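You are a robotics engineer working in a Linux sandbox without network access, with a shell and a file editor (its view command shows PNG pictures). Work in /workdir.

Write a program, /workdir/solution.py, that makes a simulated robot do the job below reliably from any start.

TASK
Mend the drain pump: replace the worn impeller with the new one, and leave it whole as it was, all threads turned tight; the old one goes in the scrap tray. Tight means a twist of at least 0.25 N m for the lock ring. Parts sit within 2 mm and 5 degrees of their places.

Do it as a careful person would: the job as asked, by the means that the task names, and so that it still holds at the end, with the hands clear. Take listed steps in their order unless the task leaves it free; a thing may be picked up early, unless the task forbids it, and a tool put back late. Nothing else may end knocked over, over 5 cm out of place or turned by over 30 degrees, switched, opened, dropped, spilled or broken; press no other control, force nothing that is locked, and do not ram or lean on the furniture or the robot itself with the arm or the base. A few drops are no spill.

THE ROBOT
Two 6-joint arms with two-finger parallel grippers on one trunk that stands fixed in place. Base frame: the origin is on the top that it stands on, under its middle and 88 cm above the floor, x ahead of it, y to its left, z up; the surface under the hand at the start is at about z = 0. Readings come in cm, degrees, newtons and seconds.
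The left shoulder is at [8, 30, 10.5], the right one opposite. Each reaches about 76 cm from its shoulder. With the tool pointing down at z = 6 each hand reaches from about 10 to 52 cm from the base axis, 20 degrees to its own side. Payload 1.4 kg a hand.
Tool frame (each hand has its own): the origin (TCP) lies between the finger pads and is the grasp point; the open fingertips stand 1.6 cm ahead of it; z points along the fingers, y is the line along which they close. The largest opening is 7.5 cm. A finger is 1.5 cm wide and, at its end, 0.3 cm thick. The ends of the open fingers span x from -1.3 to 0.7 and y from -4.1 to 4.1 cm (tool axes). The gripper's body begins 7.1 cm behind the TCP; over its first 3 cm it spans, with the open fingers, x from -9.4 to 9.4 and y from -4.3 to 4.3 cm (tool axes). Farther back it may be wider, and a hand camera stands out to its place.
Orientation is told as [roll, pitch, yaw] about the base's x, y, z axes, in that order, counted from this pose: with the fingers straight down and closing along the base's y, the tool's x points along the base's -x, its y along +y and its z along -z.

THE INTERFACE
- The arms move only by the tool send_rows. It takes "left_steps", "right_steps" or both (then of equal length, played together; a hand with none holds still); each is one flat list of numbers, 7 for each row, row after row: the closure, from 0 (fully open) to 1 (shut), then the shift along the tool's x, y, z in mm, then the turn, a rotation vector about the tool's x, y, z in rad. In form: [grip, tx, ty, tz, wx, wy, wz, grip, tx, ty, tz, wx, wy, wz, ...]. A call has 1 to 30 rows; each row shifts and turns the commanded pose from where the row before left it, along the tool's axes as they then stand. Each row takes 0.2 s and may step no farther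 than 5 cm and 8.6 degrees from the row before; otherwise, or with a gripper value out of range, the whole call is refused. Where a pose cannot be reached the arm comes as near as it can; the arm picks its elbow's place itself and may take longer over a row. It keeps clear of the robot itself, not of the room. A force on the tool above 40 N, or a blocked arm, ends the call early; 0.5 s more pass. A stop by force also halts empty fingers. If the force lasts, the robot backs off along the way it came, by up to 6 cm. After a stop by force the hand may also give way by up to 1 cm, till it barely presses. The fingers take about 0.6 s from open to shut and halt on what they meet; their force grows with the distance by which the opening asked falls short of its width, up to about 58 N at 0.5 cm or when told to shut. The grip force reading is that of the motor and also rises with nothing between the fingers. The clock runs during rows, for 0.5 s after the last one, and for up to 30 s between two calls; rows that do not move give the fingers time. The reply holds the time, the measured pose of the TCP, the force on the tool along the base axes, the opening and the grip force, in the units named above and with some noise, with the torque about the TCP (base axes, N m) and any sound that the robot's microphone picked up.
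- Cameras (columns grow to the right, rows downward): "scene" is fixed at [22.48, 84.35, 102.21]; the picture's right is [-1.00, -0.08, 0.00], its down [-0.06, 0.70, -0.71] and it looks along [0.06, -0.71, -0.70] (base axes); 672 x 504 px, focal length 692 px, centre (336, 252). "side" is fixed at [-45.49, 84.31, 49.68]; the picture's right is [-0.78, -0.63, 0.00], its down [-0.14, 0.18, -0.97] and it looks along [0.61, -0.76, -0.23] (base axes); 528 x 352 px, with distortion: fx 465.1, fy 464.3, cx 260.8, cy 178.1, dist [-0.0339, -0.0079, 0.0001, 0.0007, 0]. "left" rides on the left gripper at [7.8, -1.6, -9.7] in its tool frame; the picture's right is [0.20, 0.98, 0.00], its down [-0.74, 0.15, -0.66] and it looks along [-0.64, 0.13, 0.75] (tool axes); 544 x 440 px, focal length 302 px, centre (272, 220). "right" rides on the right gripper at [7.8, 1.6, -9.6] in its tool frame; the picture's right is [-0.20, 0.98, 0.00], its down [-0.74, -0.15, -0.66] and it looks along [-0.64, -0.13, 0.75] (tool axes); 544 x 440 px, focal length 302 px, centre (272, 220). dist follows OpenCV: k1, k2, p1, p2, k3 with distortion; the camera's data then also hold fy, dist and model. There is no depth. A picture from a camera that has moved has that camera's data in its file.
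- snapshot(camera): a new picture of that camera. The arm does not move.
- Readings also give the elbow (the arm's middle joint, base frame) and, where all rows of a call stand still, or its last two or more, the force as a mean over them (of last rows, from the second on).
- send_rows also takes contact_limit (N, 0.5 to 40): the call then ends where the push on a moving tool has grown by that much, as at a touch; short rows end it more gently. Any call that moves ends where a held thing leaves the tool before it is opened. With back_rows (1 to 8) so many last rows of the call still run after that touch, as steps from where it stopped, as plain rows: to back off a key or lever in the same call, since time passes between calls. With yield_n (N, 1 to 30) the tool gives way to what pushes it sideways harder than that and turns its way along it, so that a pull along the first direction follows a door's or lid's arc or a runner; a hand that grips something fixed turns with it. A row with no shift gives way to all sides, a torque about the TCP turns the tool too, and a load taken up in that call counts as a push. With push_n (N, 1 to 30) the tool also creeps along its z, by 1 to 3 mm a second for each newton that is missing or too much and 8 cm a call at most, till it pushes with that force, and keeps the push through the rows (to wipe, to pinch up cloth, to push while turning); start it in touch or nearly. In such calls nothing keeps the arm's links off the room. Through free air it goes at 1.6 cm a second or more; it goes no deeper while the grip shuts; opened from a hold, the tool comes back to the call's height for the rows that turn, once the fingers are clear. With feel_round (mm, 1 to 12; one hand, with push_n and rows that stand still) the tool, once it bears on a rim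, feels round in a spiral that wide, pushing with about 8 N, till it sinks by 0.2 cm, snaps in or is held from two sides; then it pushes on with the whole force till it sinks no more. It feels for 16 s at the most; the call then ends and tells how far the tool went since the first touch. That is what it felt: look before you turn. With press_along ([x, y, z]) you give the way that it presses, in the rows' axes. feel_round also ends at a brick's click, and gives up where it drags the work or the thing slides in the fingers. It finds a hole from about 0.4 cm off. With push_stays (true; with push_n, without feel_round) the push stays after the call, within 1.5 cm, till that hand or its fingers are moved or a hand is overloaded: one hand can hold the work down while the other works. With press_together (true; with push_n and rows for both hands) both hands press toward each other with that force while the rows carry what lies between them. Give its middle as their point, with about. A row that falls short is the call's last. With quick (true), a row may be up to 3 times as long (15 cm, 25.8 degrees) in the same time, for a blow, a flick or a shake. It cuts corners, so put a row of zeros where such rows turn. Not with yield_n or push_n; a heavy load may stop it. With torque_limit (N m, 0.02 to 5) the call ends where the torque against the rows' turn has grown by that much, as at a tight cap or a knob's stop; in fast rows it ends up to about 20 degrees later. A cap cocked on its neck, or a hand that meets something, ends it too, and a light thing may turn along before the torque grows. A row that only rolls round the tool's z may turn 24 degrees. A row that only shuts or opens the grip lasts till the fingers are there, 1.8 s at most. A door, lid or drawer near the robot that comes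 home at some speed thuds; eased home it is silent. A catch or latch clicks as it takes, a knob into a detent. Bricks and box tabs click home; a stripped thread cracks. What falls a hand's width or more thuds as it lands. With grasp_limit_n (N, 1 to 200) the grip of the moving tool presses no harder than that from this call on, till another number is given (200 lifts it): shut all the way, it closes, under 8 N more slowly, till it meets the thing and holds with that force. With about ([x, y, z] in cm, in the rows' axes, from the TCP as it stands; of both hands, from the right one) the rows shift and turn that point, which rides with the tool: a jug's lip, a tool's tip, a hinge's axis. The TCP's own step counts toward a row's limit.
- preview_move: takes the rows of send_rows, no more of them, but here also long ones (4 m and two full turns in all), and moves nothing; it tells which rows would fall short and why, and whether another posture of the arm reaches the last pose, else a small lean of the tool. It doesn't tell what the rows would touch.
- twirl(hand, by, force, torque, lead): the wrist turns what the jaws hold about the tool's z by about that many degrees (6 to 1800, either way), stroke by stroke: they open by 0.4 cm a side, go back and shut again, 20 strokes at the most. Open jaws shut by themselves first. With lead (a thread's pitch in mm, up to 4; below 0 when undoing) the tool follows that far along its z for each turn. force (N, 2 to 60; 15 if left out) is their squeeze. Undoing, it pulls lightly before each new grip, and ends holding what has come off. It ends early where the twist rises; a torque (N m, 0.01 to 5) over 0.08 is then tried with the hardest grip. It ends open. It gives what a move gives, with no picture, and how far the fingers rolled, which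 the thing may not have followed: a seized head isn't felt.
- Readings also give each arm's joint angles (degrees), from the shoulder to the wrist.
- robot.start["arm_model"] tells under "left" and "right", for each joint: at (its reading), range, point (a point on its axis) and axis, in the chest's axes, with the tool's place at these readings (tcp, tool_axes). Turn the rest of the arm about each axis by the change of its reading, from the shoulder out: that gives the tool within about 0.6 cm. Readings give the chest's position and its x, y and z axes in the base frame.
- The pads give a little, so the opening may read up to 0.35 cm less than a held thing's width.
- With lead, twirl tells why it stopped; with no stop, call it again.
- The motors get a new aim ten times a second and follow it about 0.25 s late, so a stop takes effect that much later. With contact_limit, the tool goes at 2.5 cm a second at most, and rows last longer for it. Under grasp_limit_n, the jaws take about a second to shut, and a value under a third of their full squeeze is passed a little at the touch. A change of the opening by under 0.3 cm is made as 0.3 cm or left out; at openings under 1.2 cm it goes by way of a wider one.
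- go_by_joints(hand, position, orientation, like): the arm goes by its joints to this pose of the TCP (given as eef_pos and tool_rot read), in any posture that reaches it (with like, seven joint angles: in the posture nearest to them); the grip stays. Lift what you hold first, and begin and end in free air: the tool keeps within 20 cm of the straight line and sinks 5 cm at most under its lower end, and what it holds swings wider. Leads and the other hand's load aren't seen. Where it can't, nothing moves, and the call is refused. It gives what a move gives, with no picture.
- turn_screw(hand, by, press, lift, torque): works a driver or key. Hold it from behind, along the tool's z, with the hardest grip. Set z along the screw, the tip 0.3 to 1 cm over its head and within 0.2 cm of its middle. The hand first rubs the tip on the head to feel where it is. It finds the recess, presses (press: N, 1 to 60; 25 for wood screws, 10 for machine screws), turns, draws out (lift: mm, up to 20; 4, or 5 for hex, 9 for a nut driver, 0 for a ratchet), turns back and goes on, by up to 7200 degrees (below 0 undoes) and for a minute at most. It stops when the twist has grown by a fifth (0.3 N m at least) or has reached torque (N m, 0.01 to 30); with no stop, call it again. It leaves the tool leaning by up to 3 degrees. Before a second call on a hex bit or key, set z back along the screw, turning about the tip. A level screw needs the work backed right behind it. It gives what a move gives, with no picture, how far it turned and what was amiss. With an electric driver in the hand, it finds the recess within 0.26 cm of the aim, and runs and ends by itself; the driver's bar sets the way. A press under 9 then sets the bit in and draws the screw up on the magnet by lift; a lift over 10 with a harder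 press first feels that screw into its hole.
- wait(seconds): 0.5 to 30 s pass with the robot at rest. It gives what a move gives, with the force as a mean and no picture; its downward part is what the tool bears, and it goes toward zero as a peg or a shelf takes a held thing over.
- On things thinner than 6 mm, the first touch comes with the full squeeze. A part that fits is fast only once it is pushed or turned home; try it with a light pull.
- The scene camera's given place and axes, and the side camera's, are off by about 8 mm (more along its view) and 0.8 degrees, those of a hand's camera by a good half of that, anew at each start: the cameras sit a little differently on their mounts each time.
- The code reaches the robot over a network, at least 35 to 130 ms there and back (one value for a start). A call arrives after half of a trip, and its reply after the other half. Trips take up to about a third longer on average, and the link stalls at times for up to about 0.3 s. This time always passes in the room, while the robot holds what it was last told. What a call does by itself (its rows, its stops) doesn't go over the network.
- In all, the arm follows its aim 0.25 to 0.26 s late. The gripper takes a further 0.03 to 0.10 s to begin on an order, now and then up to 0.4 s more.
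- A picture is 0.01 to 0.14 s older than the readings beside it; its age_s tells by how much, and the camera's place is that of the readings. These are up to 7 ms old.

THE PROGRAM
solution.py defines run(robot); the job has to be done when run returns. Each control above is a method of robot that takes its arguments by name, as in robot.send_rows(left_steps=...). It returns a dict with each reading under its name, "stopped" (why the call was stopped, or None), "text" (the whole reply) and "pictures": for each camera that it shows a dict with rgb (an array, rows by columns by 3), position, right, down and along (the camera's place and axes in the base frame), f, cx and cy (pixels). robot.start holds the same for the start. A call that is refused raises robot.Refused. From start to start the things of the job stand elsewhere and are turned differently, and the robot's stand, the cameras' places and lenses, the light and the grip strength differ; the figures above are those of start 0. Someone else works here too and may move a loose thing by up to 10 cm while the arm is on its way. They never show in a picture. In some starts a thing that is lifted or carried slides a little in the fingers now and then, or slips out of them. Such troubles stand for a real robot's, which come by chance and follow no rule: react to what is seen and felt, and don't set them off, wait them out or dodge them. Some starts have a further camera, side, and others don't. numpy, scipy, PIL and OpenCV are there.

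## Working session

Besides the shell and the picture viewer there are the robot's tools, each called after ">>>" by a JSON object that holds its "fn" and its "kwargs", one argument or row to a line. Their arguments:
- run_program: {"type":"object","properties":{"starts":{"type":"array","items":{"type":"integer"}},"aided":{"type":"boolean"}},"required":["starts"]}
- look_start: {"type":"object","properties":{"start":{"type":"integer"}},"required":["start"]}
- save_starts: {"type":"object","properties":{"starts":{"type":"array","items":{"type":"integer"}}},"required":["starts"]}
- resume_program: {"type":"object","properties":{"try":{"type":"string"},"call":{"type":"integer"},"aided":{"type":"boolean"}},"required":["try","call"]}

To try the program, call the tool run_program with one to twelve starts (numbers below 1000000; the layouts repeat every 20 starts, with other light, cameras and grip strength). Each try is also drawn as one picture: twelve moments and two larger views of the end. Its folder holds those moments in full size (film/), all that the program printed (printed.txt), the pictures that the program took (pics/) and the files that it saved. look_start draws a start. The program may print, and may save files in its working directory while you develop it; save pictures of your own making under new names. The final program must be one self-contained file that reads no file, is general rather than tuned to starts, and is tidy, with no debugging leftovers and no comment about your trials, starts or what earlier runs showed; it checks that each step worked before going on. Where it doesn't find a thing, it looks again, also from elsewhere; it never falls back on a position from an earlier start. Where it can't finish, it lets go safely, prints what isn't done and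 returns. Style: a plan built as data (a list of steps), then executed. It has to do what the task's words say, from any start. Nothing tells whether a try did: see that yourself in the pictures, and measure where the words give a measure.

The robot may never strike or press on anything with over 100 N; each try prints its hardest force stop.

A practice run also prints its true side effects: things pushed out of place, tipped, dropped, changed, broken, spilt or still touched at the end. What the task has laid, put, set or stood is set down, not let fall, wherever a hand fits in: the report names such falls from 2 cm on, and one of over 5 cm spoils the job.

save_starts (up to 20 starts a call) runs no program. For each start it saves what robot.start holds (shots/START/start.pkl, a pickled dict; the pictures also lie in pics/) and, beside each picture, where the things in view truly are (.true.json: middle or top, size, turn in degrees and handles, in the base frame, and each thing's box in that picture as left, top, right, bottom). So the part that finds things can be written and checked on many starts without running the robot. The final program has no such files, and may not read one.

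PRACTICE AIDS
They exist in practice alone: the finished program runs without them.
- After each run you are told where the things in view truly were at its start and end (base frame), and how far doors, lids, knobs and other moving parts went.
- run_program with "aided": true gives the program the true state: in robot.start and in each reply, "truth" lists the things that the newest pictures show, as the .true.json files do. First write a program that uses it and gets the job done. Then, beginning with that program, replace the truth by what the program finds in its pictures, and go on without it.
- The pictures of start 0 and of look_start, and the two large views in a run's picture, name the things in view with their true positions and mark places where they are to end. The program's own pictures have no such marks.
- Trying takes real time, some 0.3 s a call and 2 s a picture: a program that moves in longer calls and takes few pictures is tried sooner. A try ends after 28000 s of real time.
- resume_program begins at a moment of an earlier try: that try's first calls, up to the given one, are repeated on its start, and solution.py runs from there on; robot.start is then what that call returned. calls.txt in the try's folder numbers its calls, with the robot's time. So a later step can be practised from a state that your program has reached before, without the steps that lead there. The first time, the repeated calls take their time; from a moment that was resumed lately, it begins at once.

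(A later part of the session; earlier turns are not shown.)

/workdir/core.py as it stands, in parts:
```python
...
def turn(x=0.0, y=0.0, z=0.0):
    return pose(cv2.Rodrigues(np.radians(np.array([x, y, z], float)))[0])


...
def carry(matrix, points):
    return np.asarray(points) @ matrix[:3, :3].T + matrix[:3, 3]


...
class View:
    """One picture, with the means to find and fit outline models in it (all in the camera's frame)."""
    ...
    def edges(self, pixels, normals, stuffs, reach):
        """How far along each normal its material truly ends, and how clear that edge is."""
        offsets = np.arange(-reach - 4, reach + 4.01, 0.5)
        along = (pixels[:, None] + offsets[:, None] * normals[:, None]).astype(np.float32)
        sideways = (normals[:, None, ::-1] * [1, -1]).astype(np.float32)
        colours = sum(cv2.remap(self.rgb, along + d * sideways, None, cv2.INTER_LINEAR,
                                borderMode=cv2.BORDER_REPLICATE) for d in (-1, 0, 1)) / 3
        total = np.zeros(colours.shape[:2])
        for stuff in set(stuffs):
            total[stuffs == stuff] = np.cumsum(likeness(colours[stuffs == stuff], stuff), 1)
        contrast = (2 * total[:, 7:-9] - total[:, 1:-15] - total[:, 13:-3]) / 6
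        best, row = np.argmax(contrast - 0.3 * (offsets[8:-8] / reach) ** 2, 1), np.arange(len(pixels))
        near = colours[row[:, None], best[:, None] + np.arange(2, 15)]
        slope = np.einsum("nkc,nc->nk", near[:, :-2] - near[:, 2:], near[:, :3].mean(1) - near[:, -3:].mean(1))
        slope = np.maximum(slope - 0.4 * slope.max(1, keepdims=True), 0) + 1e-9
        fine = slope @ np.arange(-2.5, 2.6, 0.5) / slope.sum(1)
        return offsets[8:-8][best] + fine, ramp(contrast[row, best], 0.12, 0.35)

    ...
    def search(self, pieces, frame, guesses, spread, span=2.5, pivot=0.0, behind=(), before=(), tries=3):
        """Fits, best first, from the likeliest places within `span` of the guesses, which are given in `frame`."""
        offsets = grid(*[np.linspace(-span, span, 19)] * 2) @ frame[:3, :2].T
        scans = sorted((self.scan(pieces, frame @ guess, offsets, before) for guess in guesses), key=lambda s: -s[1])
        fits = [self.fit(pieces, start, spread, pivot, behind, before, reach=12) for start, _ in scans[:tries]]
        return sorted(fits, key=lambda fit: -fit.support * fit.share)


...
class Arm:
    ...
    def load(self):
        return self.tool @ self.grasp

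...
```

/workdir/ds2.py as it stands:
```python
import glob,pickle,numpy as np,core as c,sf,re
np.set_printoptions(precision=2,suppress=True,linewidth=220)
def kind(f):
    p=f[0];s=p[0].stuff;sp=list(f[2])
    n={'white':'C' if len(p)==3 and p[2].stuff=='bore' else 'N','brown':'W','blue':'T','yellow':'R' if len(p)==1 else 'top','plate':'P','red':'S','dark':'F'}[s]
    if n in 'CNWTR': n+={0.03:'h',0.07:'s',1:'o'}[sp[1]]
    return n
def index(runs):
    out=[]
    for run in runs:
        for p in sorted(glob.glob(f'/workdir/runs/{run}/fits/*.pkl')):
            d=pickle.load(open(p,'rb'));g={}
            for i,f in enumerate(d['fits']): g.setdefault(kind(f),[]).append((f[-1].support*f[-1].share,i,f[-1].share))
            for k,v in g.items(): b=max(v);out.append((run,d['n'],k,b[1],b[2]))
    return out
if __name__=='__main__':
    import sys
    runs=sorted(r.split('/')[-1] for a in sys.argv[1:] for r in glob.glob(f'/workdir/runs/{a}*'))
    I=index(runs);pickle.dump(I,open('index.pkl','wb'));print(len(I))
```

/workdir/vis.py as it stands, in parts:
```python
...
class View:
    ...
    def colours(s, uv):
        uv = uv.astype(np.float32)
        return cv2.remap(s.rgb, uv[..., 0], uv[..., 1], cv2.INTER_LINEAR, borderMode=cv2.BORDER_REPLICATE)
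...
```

View /workdir/v/a.png

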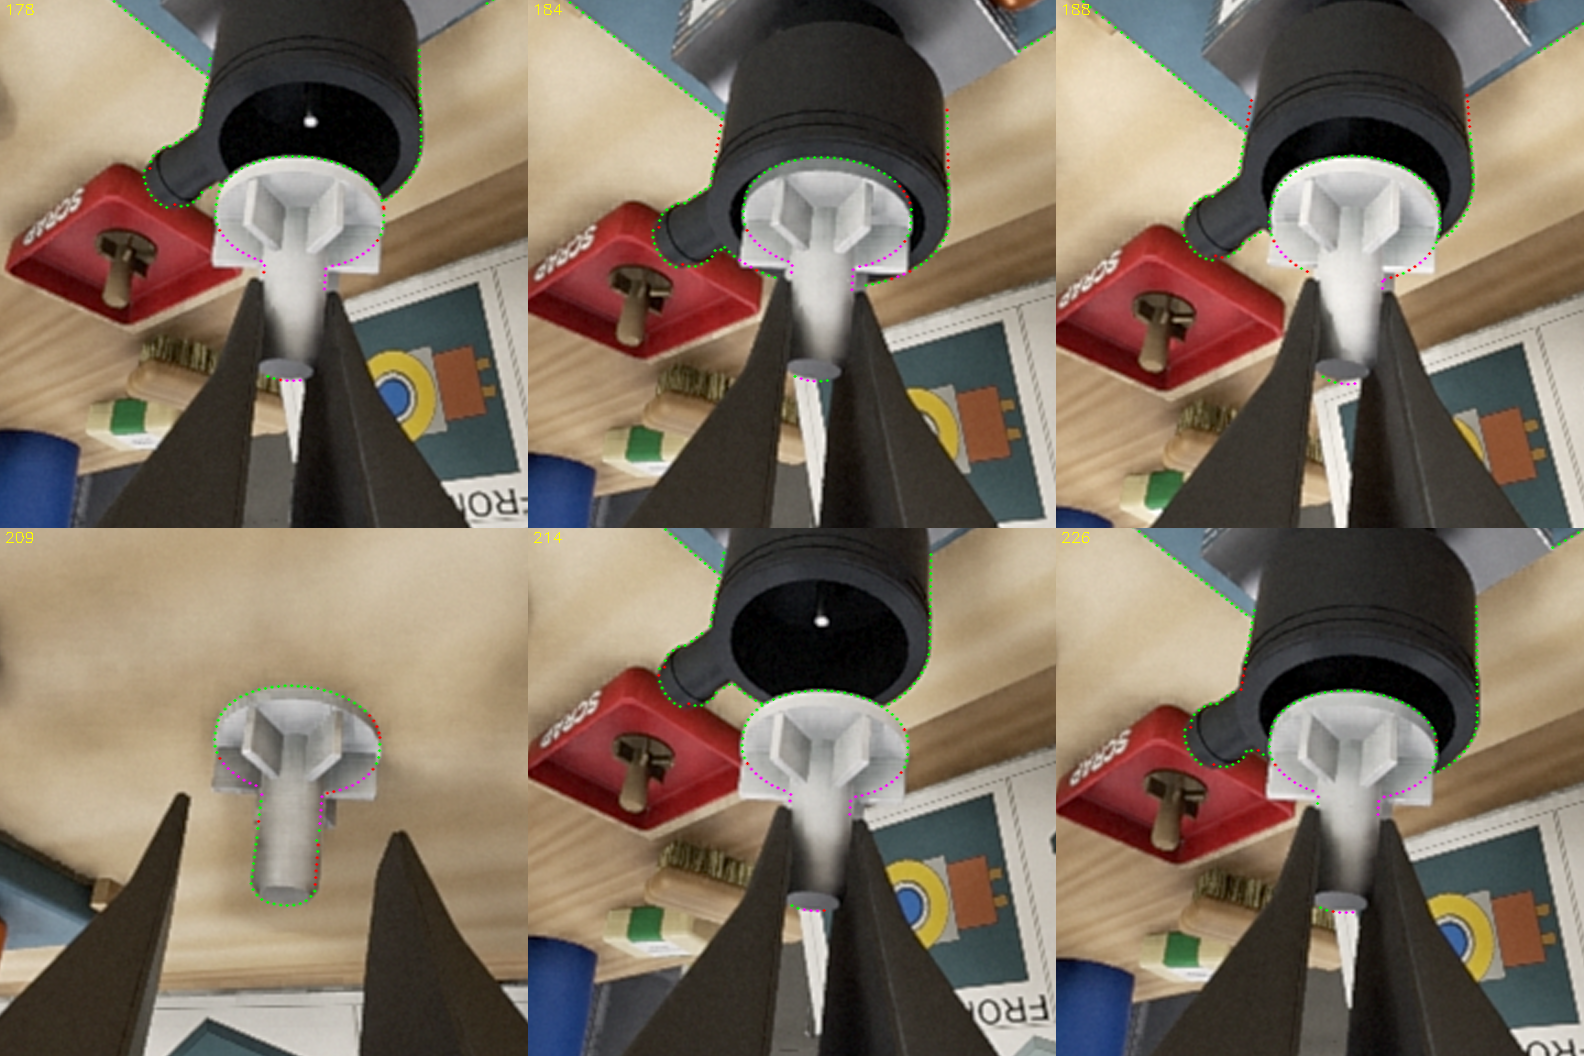

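```bash
cd /workdir && cat > err.py <<'EOF'
import re,glob,sys,numpy as np,os
np.set_printoptions(precision=2,suppress=True,linewidth=220)
H={'N':1.75,'T':1.35,'C':1.8,'R':1.0};STEP={9:'N',10:'T',11:'C',12:'R'}
out={}
for f in sorted(sum([glob.glob(f'runs/{r}*/log.txt') for r in sys.argv[1:]],[])):
    step=0;T={};cur='';E={}
    for l in open(f):
        if l.startswith('=='): step=int(l.split()[1])
        for k,v in re.findall(r'([RCTWNP])\[([^]]*)\]y',l): T[k]=np.array(eval(v))
        m=re.match(r'#\d+ t\d+ ([lr]) (\S+)',l)
        if m: side,cur=m.groups()
        m=re.search(r'sight_load .* pitch(\S+) at\[([^]]*)\]',l)
        if m and step in STEP and 'lower_onto_pump/bring' in cur:
            k=STEP[step];est=np.array(m.group(2).split(),float);tr=T[k]-[*T['P'][:2],H[k]]
            d=T['P'][:2]-[6,30 if side=='l' else -30];d/=np.linalg.norm(d);e=tr-est
            E.setdefault((k,side),[]).append([e[:2]@d,e[:2]@[-d[1],d[0]],e[2],-float(m.group(1))])
    for (k,side),v in E.items(): out.setdefault((k,side),[]).append((f[5:-8],np.mean(v,0),len(v)))
for key,v in sorted(out.items()):
    a=np.array([x[1] for x in v]);print(key,len(v),'mean',a.mean(0),'sd',a.std(0))
    if key[0]=='N':
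        for r,m,n in sorted(v,key=lambda x:x[1][3]): print('    ',r,m,n)
EOF
python3 err.py 029 030 034
```

```text
('C', 'r') 28 mean [-0.03 -0.02 -0.07  9.83] sd [0.11 0.06 0.17 1.61]
('N', 'l') 31 mean [ 0.15  0.01 -0.13 15.6 ] sd [0.07 0.03 0.05 4.03]
     029_start31 [ 0.11  0.04 -0.14  9.32] 4
     029_start28 [ 0.1   0.03 -0.1   9.84] 5
     030_start31 [ 0.15  0.03 -0.17 10.  ] 3
     030_start48 [ 0.07 -0.02 -0.11 10.17] 3
     030_start39 [ 0.14  0.04 -0.22 10.72] 4
     029_start34 [ 0.1  -0.01 -0.09 11.2 ] 4
     034_start10051 [ 0.24  0.04 -0.22 12.23] 3
     034_start7047 [ 0.16  0.03 -0.18 12.7 ] 3
     029_start30 [ 0.17  0.03 -0.11 14.  ] 6
     029_start24 [ 0.08 -0.03 -0.04 14.03] 3
     029_start37 [ 0.17  0.02 -0.11 14.5 ] 3
     030_start35 [ 0.09  0.   -0.11 14.6 ] 3
     034_start6045 [ 0.2  -0.01 -0.11 14.6 ] 3
     029_start27 [ 0.13  0.07 -0.17 14.75] 6
     030_start23 [ 0.17 -0.04 -0.16 14.87] 6
     029_start25 [ 0.13 -0.02 -0.11 14.93] 3
     029_start32 [ 0.17  0.05 -0.1  15.03] 3
     029_start22 [ 0.17 -0.02 -0.16 15.03] 3
     034_start36 [ 0.06 -0.01 -0.06 15.5 ] 4
     034_start9050 [ 0.13  0.02 -0.11 16.34] 5
     034_start38 [ 0.18  0.   -0.08 17.03] 7
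     030_start33 [ 0.14 -0.01 -0.17 17.13] 3
     030_start36 [ 0.07 -0.01 -0.08 17.23] 7
     034_start3042 [ 0.09 -0.01 -0.1  17.27] 3
     034_start4043 [ 0.18  0.01 -0.09 17.8 ] 7
     030_start20 [ 0.12  0.03 -0.12 19.12] 4
     030_start21 [ 0.28  0.04 -0.2  20.33] 4
     034_start2041 [ 0.03 -0.   -0.16 21.83] 7
     029_start26 [ 0.27  0.04 -0.16 22.2 ] 3
     034_start1040 [ 0.32  0.06 -0.2  24.39] 22
     030_start46 [ 0.25  0.03 -0.14 24.88] 4
('R', 'r') 27 mean [-0.12 -0.    0.02 11.69] sd [0.09 0.08 0.05 1.7 ]
('T', 'l') 2 mean [ 0.15  0.08 -0.07 13.63] sd [0.08 0.04 0.07 0.3 ]
('T', 'r') 28 mean [ 0.04 -0.02 -0.02 10.02] sd [0.14 0.07 0.13 1.62]
```

```bash
cd /workdir && cat > al.py <<'EOF'
"""alignment views with truth; evaluate(core module) -> errors"""
import re,glob,sys,pickle,numpy as np,core as c,sf
from numpy.linalg import inv
from ds2 import kind
np.set_printoptions(precision=3,suppress=True,linewidth=220)
PART={'N':c.NEW,'T':c.TRAP,'C':c.COVER,'R':c.RING};STEP={9:'N',10:'T',11:'C',12:'R'};H={'N':1.75,'T':1.33,'C':1.8,'R':1.0}
def build(runs):
    out=[]
    for f in sorted(sum([glob.glob(f'runs/{r}*/log.txt') for r in runs],[])):
        run=f[5:-8];step=0;cur='';got={}
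        for l in open(f):
            if l.startswith('=='): step=int(l.split()[1])
            m=re.match(r'#(\d+) (?:t\d+ [lr] (\S+)|snap)',l)
            if m: n=int(m.group(1));cur=m.group(2) or cur
            if 'sight_load' in l and step in STEP and 'lower_onto_pump/bring' in cur: got.setdefault(STEP[step],[]).append(n)
        for k,ns in got.items():
            for n in ns[:4]:
                try: v,d=sf.load(run,n)
                except FileNotFoundError: continue
                P=[x for x in d['fits'] if kind(x)=='P'][-1];L=[x for x in d['fits'] if kind(x)==k+'h'][0]
                if d['truth'][k][2]>3: continue
                tr=np.array(d['truth'][k][0])-[*d['truth']['P'][0][:2],0]
                h=np.array(d['truth']['P'][0][:2])-[6,30 if d['side']=='left' else -30];h/=np.linalg.norm(h)
                out.append(dict(run=run,n=n,k=k,side=d['side'],P=P,L=L,truth=tr,h=h,rgb=d['rgb'],focal=d['focal'],centre=d['centre'],mount=d['mount'],gap=d['gap']))
    pickle.dump(out,open('al.pkl','wb'));print(len(out))
def view(s):
    v=c.View.__new__(c.View);v.rgb=s['rgb'].astype(np.float32)/255;v.size=np.array(v.rgb.shape[1::-1]);v.focal=s['focal'];v.centre=s['centre'];v.maps={};return v
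def measure(s,pieces=None,rounds=2):
    v=view(s);res=[]
    for key in 'PL':
        pc,guess,spread,pivot,behind,before,reach,f=s[key];g=f.pose
        if key=='L' and pieces: pc=pieces[s['k']]
        for _ in range(rounds):
            f=v.fit(pc,g,spread,pivot,behind,before,5);g=f.pose
        res.append(f)
    # the pump's frame is turned by -90 degrees
    p=c.carry(c.turn(z=-90)@inv(res[0].pose)@res[1].pose,[0,0,H[s['k']]]);e=s['truth']-p;h=s['h']
    return [e[:2]@h,e[:2]@[-h[1],h[0]],e[2],res[0].share,res[1].share]
def evaluate(D,label='',**kw):
    E={}
    for s in D: E.setdefault(s['k'],{}).setdefault(s['run'],[]).append(measure(s,**kw))
    print(label)
    for k,r in sorted(E.items()):
        a=np.array([np.mean(x,0) for x in r.values()]);print('  ',k,len(a),'mean',a.mean(0),'sd',a.std(0)[:3],'max',abs(a[:,0]-a[:,0].mean()).max().round(2),flush=True)
    return E
if __name__=='__main__': build(sys.argv[1:])
EOF
python3 al.py 029 030 034 && cat > t20.py <<'EOF'
from al import *
import inspect,textwrap,time
D=pickle.load(open('al.pkl','rb'))
src=textwrap.dedent(inspect.getsource(c.View.edges))
for g in map(float,sys.argv[1:]):
    ns={};exec(src.replace("near = colours[row[:, None], best[:, None] + np.arange(2, 15)]",f"near = colours[row[:, None], best[:, None] + np.arange(2, 15)] ** {g}"),c.__dict__,ns);c.View.edges=ns['edges']
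    t=time.time();E=evaluate(D,f'gamma {g}');pickle.dump(E,open(f'E{g}.pkl','wb'))
EOF
export OMP_NUM_THREADS=1 OPENBLAS_NUM_THREADS=1; (python3 t20.py 1.0 1.6 > o1.txt &  python3 t20.py 2.2 3.0 > o2.txt; wait); cat o1.txt o2.txt
```

```text
406
gamma 1.0
   C 28 mean [0.003 0.06  0.019 0.826 0.752] sd [0.19  0.142 0.096] max 0.66
   N 31 mean [ 0.127 -0.003 -0.139  0.919  0.805] sd [0.083 0.109 0.048] max 0.19
   R 27 mean [-0.056  0.008  0.018  0.832  0.815] sd [0.172 0.111 0.055] max 0.42
   T 29 mean [ 0.043 -0.035  0.01   0.888  0.805] sd [0.152 0.181 0.151] max 0.34
gamma 1.6
   C 28 mean [0.006 0.071 0.039 0.825 0.771] sd [0.192 0.148 0.084] max 0.66
   N 31 mean [ 0.122  0.06  -0.104  0.921  0.8  ] sd [0.086 0.112 0.04 ] max 0.19
   R 27 mean [-0.064 -0.03   0.006  0.845  0.82 ] sd [0.174 0.123 0.065] max 0.44
   T 29 mean [ 0.042 -0.025  0.005  0.88   0.806] sd [0.151 0.181 0.151] max 0.34
gamma 2.2
   C 28 mean [0.007 0.08  0.055 0.806 0.774] sd [0.192 0.15  0.089] max 0.66
   N 31 mean [ 0.118  0.097 -0.082  0.913  0.796] sd [0.085 0.112 0.037] max 0.19
   R 27 mean [-0.07  -0.043  0.002  0.842  0.82 ] sd [0.174 0.133 0.076] max 0.44
   T 29 mean [ 0.041 -0.017  0.     0.854  0.803] sd [0.151 0.181 0.152] max 0.34
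gamma 3.0
   C 28 mean [0.011 0.094 0.077 0.79  0.777] sd [0.19  0.152 0.099] max 0.65
   N 31 mean [ 0.112  0.137 -0.052  0.888  0.791] sd [0.084 0.114 0.042] max 0.18
   R 27 mean [-0.073 -0.049  0.002  0.834  0.818] sd [0.172 0.145 0.097] max 0.41
   T 29 mean [ 0.039 -0.012 -0.007  0.819  0.809] sd [0.149 0.174 0.152] max 0.33
```

```bash
cd /workdir && wc -l core.py && sed -n 1,420p core.py
```

```text
1151 core.py
"""Mend the drain pump: open it, scrap the worn impeller, fit the new one and close it tight.

The hand cameras do the measuring. Outline models of the fingers, the pump and its parts are
fitted to their pictures: the fingers tell where a camera sits, the pump where a hand truly is.
Lengths are in cm and angles in degrees; a pose is a 4 x 4 matrix.
"""
import itertools
import math
from collections import namedtuple
from contextlib import suppress
from dataclasses import dataclass
from functools import lru_cache

import cv2
import numpy as np
from numpy.linalg import inv, norm
from scipy.spatial.transform import Rotation


class Trouble(Exception):
    """A step that could not be done."""


# ---------------------------------------------------------------- geometry

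def pose(rotation=np.eye(3), position=(0, 0, 0)):
    matrix = np.eye(4)
    matrix[:3, :3], matrix[:3, 3] = rotation, position
    return matrix


def shift(x=0.0, y=0.0, z=0.0):
    return pose(position=(x, y, z))


def turn(x=0.0, y=0.0, z=0.0):
    return pose(cv2.Rodrigues(np.radians(np.array([x, y, z], float)))[0])


def turn_vector(matrix):
    return np.degrees(Rotation.from_matrix(matrix[:3, :3]).as_rotvec())


def carry(matrix, points):
    return np.asarray(points) @ matrix[:3, :3].T + matrix[:3, 3]


def lifted(matrix, height):
    return shift(z=height) @ matrix


def standing(position, heading=0.0):
    return shift(*position) @ turn(z=heading)


def slant(matrix):
    """The angle between a pose's z axis and the vertical."""
    return math.degrees(math.acos(np.clip(matrix[2, 2], -1, 1)))


def bearing(matrix):
    """The heading of a pose's x axis."""
    return math.degrees(math.atan2(matrix[1, 0], matrix[0, 0]))


def between(start, goal, share):
    spin = turn_vector(inv(start) @ goal) * share
    return pose((start @ turn(*spin))[:3, :3], start[:3, 3] + share * (goal[:3, 3] - start[:3, 3]))


def steps_between(start, goal, length, angle):
    return max(1, math.ceil(max(norm(goal[:3, 3] - start[:3, 3]) / length,
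                                norm(turn_vector(inv(start) @ goal)) / angle)))


def ramp(value, low, high):
    return np.clip((value - low) / (high - low), 0, 1)


def grid(*axes):
    return np.stack(np.meshgrid(*axes, indexing="ij"), -1).reshape(-1, len(axes))


DOWN = turn(y=180)


# ---------------------------------------------------------------- models

Piece = namedtuple("Piece", "points stuff measured", defaults=(True,))


@dataclass(eq=False)
class Part:
    """A part of the pump. Its frame has the origin in the middle of its foot and z up."""

    name: str
    pieces: list
    radius: float
    height: float
    seat: float  # height of its foot in the whole pump
    entry: float  # height of its foot where, coming down, it first meets the pump
    pinch: float  # height above its foot at which the fingers take it
    width: float  # its width there
    opening: float  # how far the fingers open for it


def lathe(*profile):
    """Points on a solid of revolution, from (radius, height) pairs."""
    angle = np.radians(np.arange(0, 360, 7.5))
    return np.vstack([np.c_[r * np.cos(angle), r * np.sin(angle), np.full(len(angle), z)] for r, z in profile])


def slab(half_x, half_y, corner, *profile):
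    """Points on a box with round corners, from (inset, height) pairs."""
    angle = np.radians(np.arange(7.5, 360, 15))
    across = np.c_[np.cos(angle), np.sin(angle)]
    middles = np.sign(across) * [half_x - corner, half_y - corner]
    return np.vstack([np.c_[middles + (corner - inset) * across, np.full(len(angle), z)] for inset, z in profile])


def spout(radius, start, end):
    return carry(shift(z=8.87) @ turn(x=90), lathe((radius, start), (radius, end)))


def placed(pieces, matrix, measured=True):
    return [Piece(carry(matrix, p.points), p.stuff, p.measured and measured) for p in pieces]


def fingers(gap):
    """The fingers and the gripper's body in the tool frame."""
    sections = [(1.6, -0.6, 0.58, 0.61, 0.01, 0.01, 0.29),
                (-1.0, -2.81, 1.05, 0.6, 0.05, 0.11, 0.73),
                (-5.5, -5.5, 0.5, 0.63, 0.25, 0.36, 2.59)]
    pieces = []
    for side in (-1, 1):
        cuts = [np.array([[far, gap / 2 + far_y, z], [near, gap / 2 + near_y, z],
                          [back, gap / 2 + thick, z], [0.6 * far, gap / 2 + thick, z]]) * [1, side, 1]
                for z, far, near, back, far_y, near_y, thick in sections]
        pieces += [Piece(np.vstack(pair), "dark") for pair in zip(cuts, cuts[1:])]
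    return pieces + [Piece(grid((-4, 1.2), (-7, 7), (-5, -8)), "dark", False)]


def impeller(name, stuff):
    pieces = [Piece(lathe((1.7, 0), (1.7, 0.25)), stuff),
              Piece(lathe((0.6, 0.25), (0.6, 2.4)), stuff),
              Piece(lathe((0.6, 2.4), (0.6, 3.35), (0.48, 3.5)), stuff)]
    return Part(name, pieces, radius=1.7, height=3.5, seat=8.5, entry=10.9, pinch=2.7, width=1.2, opening=2.3)


WORN = impeller("worn impeller", "brown")
NEW = impeller("new impeller", "white")
TRAP = Part("coin trap",
            [Piece(lathe((1.85, 0), (1.85, 0.6)), "blue", False),
             Piece(lathe((2.36, 0.6), (2.36, 0.9)), "blue"),
             Piece(lathe((1.16, 0.9), (1.16, 2.45), (1.0, 2.6)), "blue")],
            radius=2.35, height=2.6, seat=10.3, entry=10.9, pinch=2.05, width=2.3, opening=4.2)
COVER = Part("inlet cover",
             [Piece(lathe((2.4, 0), (2.4, 0.3)), "white"),
              Piece(lathe((1.64, 0.3), (1.64, 3.3), (1.5, 3.6)), "white"),
              Piece(lathe((1.26, 3.6)), "bore")],
             radius=2.35, height=3.6, seat=11.2, entry=12.9, pinch=2.0, width=3.2, opening=5.0)
RING = Part("lock ring", [Piece(lathe((2.92, 0), (2.98, 2.0)), "yellow")],
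            radius=2.95, height=2.0, seat=10.0, entry=14.8, pinch=1.2, width=5.85, opening=7.5)
PITCH, THREAD = 0.3, 0.6
SHADED_MOUTH = [Piece(grid((0.1, 2.2), (-2, 2), (3.3, 3.6)), "dark", False)]  # of the cover, in the hand's shadow
TUBE_ABOVE_RING = [Piece(lathe((1.64, 1.4), (1.64, 3.3), (1.5, 3.6)), "white"), COVER.pieces[2]]

RIM = 10.9
BOARD_TOP, BOARD_X, BOARD_Y = 0.9, (-12.5, 14.5), (-30.0, 30.0)
PUMP = [Piece(slab(5.5, 7.0, 0.25, (0.15, 0.95), (0, 1.1), (0, 2.2), (0.15, 2.4)), "plate"),
        Piece(grid((-2, 2), (2.5, 5.7), (2.6, 6.2)), "coil", False),
        Piece(grid((-2.6, 2.6), (-3.1, 3.1), (2.1, 6.3)), "dark", False),
        Piece(spout(0.75, 2.0, 5.63), "dark"),
        Piece(spout(0.84, 4.94, 5.23), "dark"),
        Piece(lathe((2.45, 7.9), (2.45, 10.85)), "dark")]
PUMP_BOXES = [((-6.4, -7.9, 0), (6.4, 7.9, 2.4)), ((-2.7, -3.2, 0), (2.7, 6.7, 6.4)),
              ((-0.9, -5.7, 8), (0.9, 0, 9.7)), ((-2.6, -2.6, 0), (2.6, 2.6, 14.8))]
TRAY = [Piece(slab(4.25, 5.5, 0.9, (0.2, 0), (0, 0.3), (0, 2.2)), "red")]
TRAY_FLOOR = 0.4


def likeness(colour, stuff):
    """How much colours look like a material, from 0 to 1."""
    red, green, blue = np.moveaxis(colour, -1, 0)
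    light = np.maximum(np.maximum(red, green), blue) + 0.02
    warm = (red - blue) / light
    if stuff == "dark":
        return ramp(light, 0.48, 0.3) * ramp(abs(red - blue), 0.17, 0.1)
    if stuff == "bore":
        return ramp(light, 0.7, 0.3)
    if stuff == "plate":
        return ramp(warm, 0.06, -0.15) * ramp(light, 0.1, 0.2)
    if stuff == "yellow":
        return ramp((green - blue) / light, 0.2, 0.6) * ramp(green / light, 0.6, 0.72)
    if stuff == "white":
        return ramp(abs(warm - 0.03), 0.3, 0.03) * ramp(light, 0.2, 0.36)
    if stuff == "blue":
        return ramp(warm, -0.12, -0.35) * ramp((blue - green) / light, 0.1, 0.22) * ramp(light, 0.08, 0.16)
    if stuff == "red":
        return ramp((red - green) / light, 0.3, 0.55)
    return (ramp(warm, 0.12, 0.28) * ramp((red - green) / light, 0.45, 0.3)
            * ramp(light, 0.1, 0.2) * ramp(light, 0.72, 0.5))


# ---------------------------------------------------------------- seeing

Fit = namedtuple("Fit", "pose support share")


class View:
    """One picture, with the means to find and fit outline models in it (all in the camera's frame)."""

    def __init__(self, picture):
        self.rgb = np.asarray(picture["rgb"], np.float32) / 255
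        self.size = np.array(self.rgb.shape[1::-1])
        self.focal, self.centre = picture["f"], np.array([picture["cx"], picture["cy"]]) - 0.5
        axes = np.array([picture["right"], picture["down"], picture["along"]]).T
        self.camera = pose(Rotation.from_matrix(axes).as_matrix(), picture["position"])
        self.maps = {}

    def pixels(self, points):
        return self.centre + self.focal * points[..., :2] / np.maximum(points[..., 2:], 0.5)

    def paint(self, pieces):
        """Which piece shows at each pixel (later ones lie in front), and each piece's hull."""
        shown, hulls = np.full(self.rgb.shape[:2], -1, np.int16), []
        for number, piece in enumerate(pieces):
            pixels = np.clip(self.pixels(piece.points), -2000, 2000)
            hull = cv2.convexHull(pixels.astype(np.float32), returnPoints=False)[:, 0]
            cv2.fillConvexPoly(shown, np.round(pixels[hull] * 16).astype(np.int32), number, shift=4)
            hulls.append(hull)
        return shown, hulls

    def outline(self, pieces):
        """Points along the visible outlines, their outward normals in the picture, and their materials."""
        shown, hulls = self.paint(pieces)
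        stuffs = np.array([piece.stuff for piece in pieces] + [""])
        found = [(np.zeros((0, 3)), np.zeros((0, 2)), stuffs[:0])]
        for number, (piece, hull) in enumerate(zip(pieces, hulls)):
            if not piece.measured or piece.points[:, 2].min() < 1.0:
                continue
            first, second = piece.points[hull], piece.points[np.roll(hull, -1)]
            edge = self.pixels(second) - self.pixels(first)
            length = norm(edge, axis=1) + 1e-9
            run = np.r_[0, np.cumsum(length)]
            stations = np.arange(0, run[-1], 3.0)
            index = np.searchsorted(run, stations, "right") - 1
            points = first[index] + ((stations - run[index]) / length[index])[:, None] * (second - first)[index]
            normals = edge[index, ::-1] * [1, -1] / length[index, None]
            pixels = self.pixels(points)
            keep = np.flatnonzero(((pixels > 5) & (pixels < self.size - 6)).all(1))
            inner, outer = (shown[tuple(np.round(pixels[keep] + d * normals[keep]).astype(int).T[::-1])]
                            for d in (-2, 3))
            keep = keep[(inner == number) & (outer < number) & (stuffs[outer] != piece.stuff)]
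            if piece.stuff == "bore":  # its far edge is lost in the hand's shadow
                keep = keep[normals[keep, 1] < 0]
            found.append((points[keep], normals[keep], np.full(len(keep), piece.stuff)))
        return [np.concatenate(column) for column in zip(*found)]

    def edges(self, pixels, normals, stuffs, reach):
        """How far along each normal its material truly ends, and how clear that edge is."""
        offsets = np.arange(-reach - 4, reach + 4.01, 0.5)
        along = (pixels[:, None] + offsets[:, None] * normals[:, None]).astype(np.float32)
        sideways = (normals[:, None, ::-1] * [1, -1]).astype(np.float32)
        colours = sum(cv2.remap(self.rgb, along + d * sideways, None, cv2.INTER_LINEAR,
                                borderMode=cv2.BORDER_REPLICATE) for d in (-1, 0, 1)) / 3
        total = np.zeros(colours.shape[:2])
        for stuff in set(stuffs):
            total[stuffs == stuff] = np.cumsum(likeness(colours[stuffs == stuff], stuff), 1)
        contrast = (2 * total[:, 7:-9] - total[:, 1:-15] - total[:, 13:-3]) / 6
        best, row = np.argmax(contrast - 0.3 * (offsets[8:-8] / reach) ** 2, 1), np.arange(len(pixels))
        near = colours[row[:, None], best[:, None] + np.arange(2, 15)]
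        slope = np.einsum("nkc,nc->nk", near[:, :-2] - near[:, 2:], near[:, :3].mean(1) - near[:, -3:].mean(1))
        slope = np.maximum(slope - 0.4 * slope.max(1, keepdims=True), 0) + 1e-9
        fine = slope @ np.arange(-2.5, 2.6, 0.5) / slope.sum(1)
        return offsets[8:-8][best] + fine, ramp(contrast[row, best], 0.12, 0.35)

    def fit(self, pieces, guess, spread, pivot=0.0, behind=(), before=(), reach=10):
        """The pose near `guess` that lays the pieces' outlines on the picture's edges.

        `spread` is the guess's uncertainty along and about its own axes, at height `pivot`.
        """
        prior, change, current = np.asarray(spread, float) ** -2, np.zeros(6), guess
        for window in np.round(np.geomspace(reach, 2.5, 6) * 2) / 2:
            points, normals, stuffs = self.outline([*behind, *placed(pieces, current), *before])
            if len(points) < 8:
                return Fit(guess, 0, 0.0)
            misses, trust = self.edges(self.pixels(points), normals, stuffs, window)
            slopes = self.focal / points[:, 2:] * np.c_[normals, -(normals * points[:, :2]).sum(1) / points[:, 2]]
            arms = points - carry(current, [0, 0, pivot])
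            rates = np.c_[slopes @ guess[:3, :3], np.radians(np.cross(arms, slopes)) @ guess[:3, :3]]
            step = np.zeros(6)
            for scale in np.geomspace(window / 2, max(window / 6, 0.6), 5):
                weight = trust / (1 + ((misses - rates @ step) / scale) ** 2) ** 2 / 1.5
                step = np.linalg.solve(rates.T @ (weight[:, None] * rates) + np.diag(prior),
                                       rates.T @ (weight * misses) - prior * change)
            change += step
            current = guess @ shift(*change[:3] + [0, 0, pivot]) @ turn(*change[3:]) @ shift(z=-pivot)
        support = float(trust[abs(misses - rates @ step) < 1.2].sum())
        return Fit(current, support, support / len(points))

    def scan(self, pieces, guess, offsets, before=()):
        """The best of the poses `guess` moved by `offsets`, by the contrast across the outline, with its score."""
        points, normals, stuffs = self.outline(placed(pieces, guess))
        if len(points) < 15:
            return guess, 0.0
        hidden, score = self.paint(before)[0] >= 0, np.zeros(len(offsets))
        for stuff in set(stuffs):
            if stuff not in self.maps:
                self.maps[stuff] = cv2.GaussianBlur(likeness(self.rgb, stuff), (0, 0), 1.5)
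            image = np.where(hidden, np.float32("nan"), self.maps[stuff])
            pixels = self.pixels(points[stuffs == stuff] + offsets[:, None])
            inner, outer = (cv2.remap(image, (pixels + d * normals[stuffs == stuff]).astype(np.float32), None,
                                      cv2.INTER_NEAREST, borderValue=math.nan) for d in (-3, 4))
            score += np.nansum(inner - outer, 1)
        best = np.argmax(score)
        return shift(*offsets[best]) @ guess, score[best] / max(len(points), 40)

    def search(self, pieces, frame, guesses, spread, span=2.5, pivot=0.0, behind=(), before=(), tries=3):
        """Fits, best first, from the likeliest places within `span` of the guesses, which are given in `frame`."""
        offsets = grid(*[np.linspace(-span, span, 19)] * 2) @ frame[:3, :2].T
        scans = sorted((self.scan(pieces, frame @ guess, offsets, before) for guess in guesses), key=lambda s: -s[1])
        fits = [self.fit(pieces, start, spread, pivot, behind, before, reach=12) for start, _ in scans[:tries]]
        return sorted(fits, key=lambda fit: -fit.support * fit.share)


# ---------------------------------------------------------------- moving

JOINTS = [0, 1, 3, 4, 5, 6]
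GIVE = np.array([0.41, 0.41, 0.41, 3.3, 3.3, 3.3])  # degrees by which a joint yields, per N and cm of lever per degree
FULL_GAP = 7.5


class Linkage:
    """An arm's kinematics."""

    def __init__(self, start, side):
        model, chest = start["arm_model"][side], np.array(start["chest position"])
        self.home = np.array(model["at"], float)[JOINTS]
        self.low, self.high = np.array(model["range"], float)[JOINTS].T
        self.low[1], self.high[2] = -34.0, 145.5  # folded further, the arm would meet itself
        self.low[2] = 15.0  # stretched further, it is hard to steer
        self.points, axes = np.array(model["point"])[JOINTS] + chest, np.array(model["axis"])[JOINTS]
        self.axes = axes / norm(axes, axis=1, keepdims=True)
        self.tool = pose(Rotation.from_matrix(np.array(model["tool_axes"]).T).as_matrix(), model["tcp"] + chest)

    def chain(self, angles):
        """The tool's pose, and its rates of shift and turn for each joint."""
        frame, axes, points = np.eye(4), [], []
        for axis, point, angle in zip(self.axes, self.points, angles - self.home):
            axes.append(frame[:3, :3] @ axis)
            points.append(carry(frame, point))
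            rotation = turn(*axis * angle)[:3, :3]
            frame = frame @ pose(rotation, point - rotation @ point)
        frame = frame @ self.tool
        return frame, np.c_[np.radians(np.cross(axes, frame[:3, 3] - points)), axes].T

    def solve(self, goal, angles):
        """Joint angles for a pose, or None."""
        for _ in range(30):
            frame, rates = self.chain(angles)
            miss = np.r_[goal[:3, 3] - frame[:3, 3], turn_vector(goal @ inv(frame))]
            if abs(miss).max() < 1e-3:
                return angles
            step = np.linalg.solve(rates.T @ rates + 1e-6 * np.eye(6), rates.T @ miss)
            angles = angles + step * min(1, 20 / abs(step).max())
        return None


class Friction:
    """How far the joints trail their aims: for each an offset and a dead band, learnt by a Kalman filter."""

    def __init__(self):
        self.state = np.c_[np.zeros(6), [0.3, 1.05, 0.95, 0.85, 0.6, 0.7]]
        self.doubt = np.tile(np.diag([0.0, 0.2 ** 2]), (6, 1, 1))
        self.restart()

    def restart(self):
        self.state[:, 0] = [0.0, -0.15, 0.0, -0.15, 0.0, 0.0]
        self.doubt = self.doubt * np.diag([0, 1]) + np.diag([0.4 ** 2, 0])

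    def lag(self, way):
        return self.state[:, 0] + way * self.state[:, 1]

    def learn(self, way, lag, moved):
        self.doubt = self.doubt + np.diag([0.04 ** 2, 0.015 ** 2])
        terms = np.c_[np.ones(6), way]
        shared = np.einsum("jab,jb->ja", self.doubt, terms)
        gain = shared * (moved / ((shared * terms).sum(1) + 0.22 ** 2))[:, None]
        self.state += gain * np.clip(lag - self.lag(way), -0.8, 0.8)[:, None]
        self.doubt -= gain[:, :, None] * shared[:, None, :]


class Arm:
    """An arm that moves to true poses, allowing for its joints' friction and its readings' errors."""

    def __init__(self, robot, side):
        self.robot, self.side, self.links = robot, side, Linkage(robot.start, side)
        self.bias, self.offset, self.angles = np.zeros(6), np.zeros(3), self.links.home
        self.opening, self.squeeze, self.calibrated, self.friction = FULL_GAP, 20, False, Friction()
        self.command = self.take(robot.start)
        self.mount = inv(View(robot.start["pictures"][side]).camera) @ self.command
        self.base = self.links.points[0, :2]
        self.inward = 1 if side == "right" else -1
        self.held = self.grasp = None
        self.resting = True

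    def take(self, reply):
        """Notes a reply's readings and returns the pose as read."""
        rotation = Rotation.from_euler("xyz", reply[self.side + "_tool_rot"], degrees=True).as_matrix()
        read = pose(rotation, reply[self.side + "_eef_pos"]) @ DOWN
        self.angles = self.links.solve(read, self.angles)
        self.gap, self.force = reply[self.side + "_finger_gap"], np.array(reply[self.side + "_ft_force"])
        self.torque, self.text = np.array(reply[self.side + "_torque"]), reply.get("text", "")
        return read

    @property
    def tool(self):
        return shift(*self.offset) @ self.links.chain(self.angles + self.bias)[0]
```

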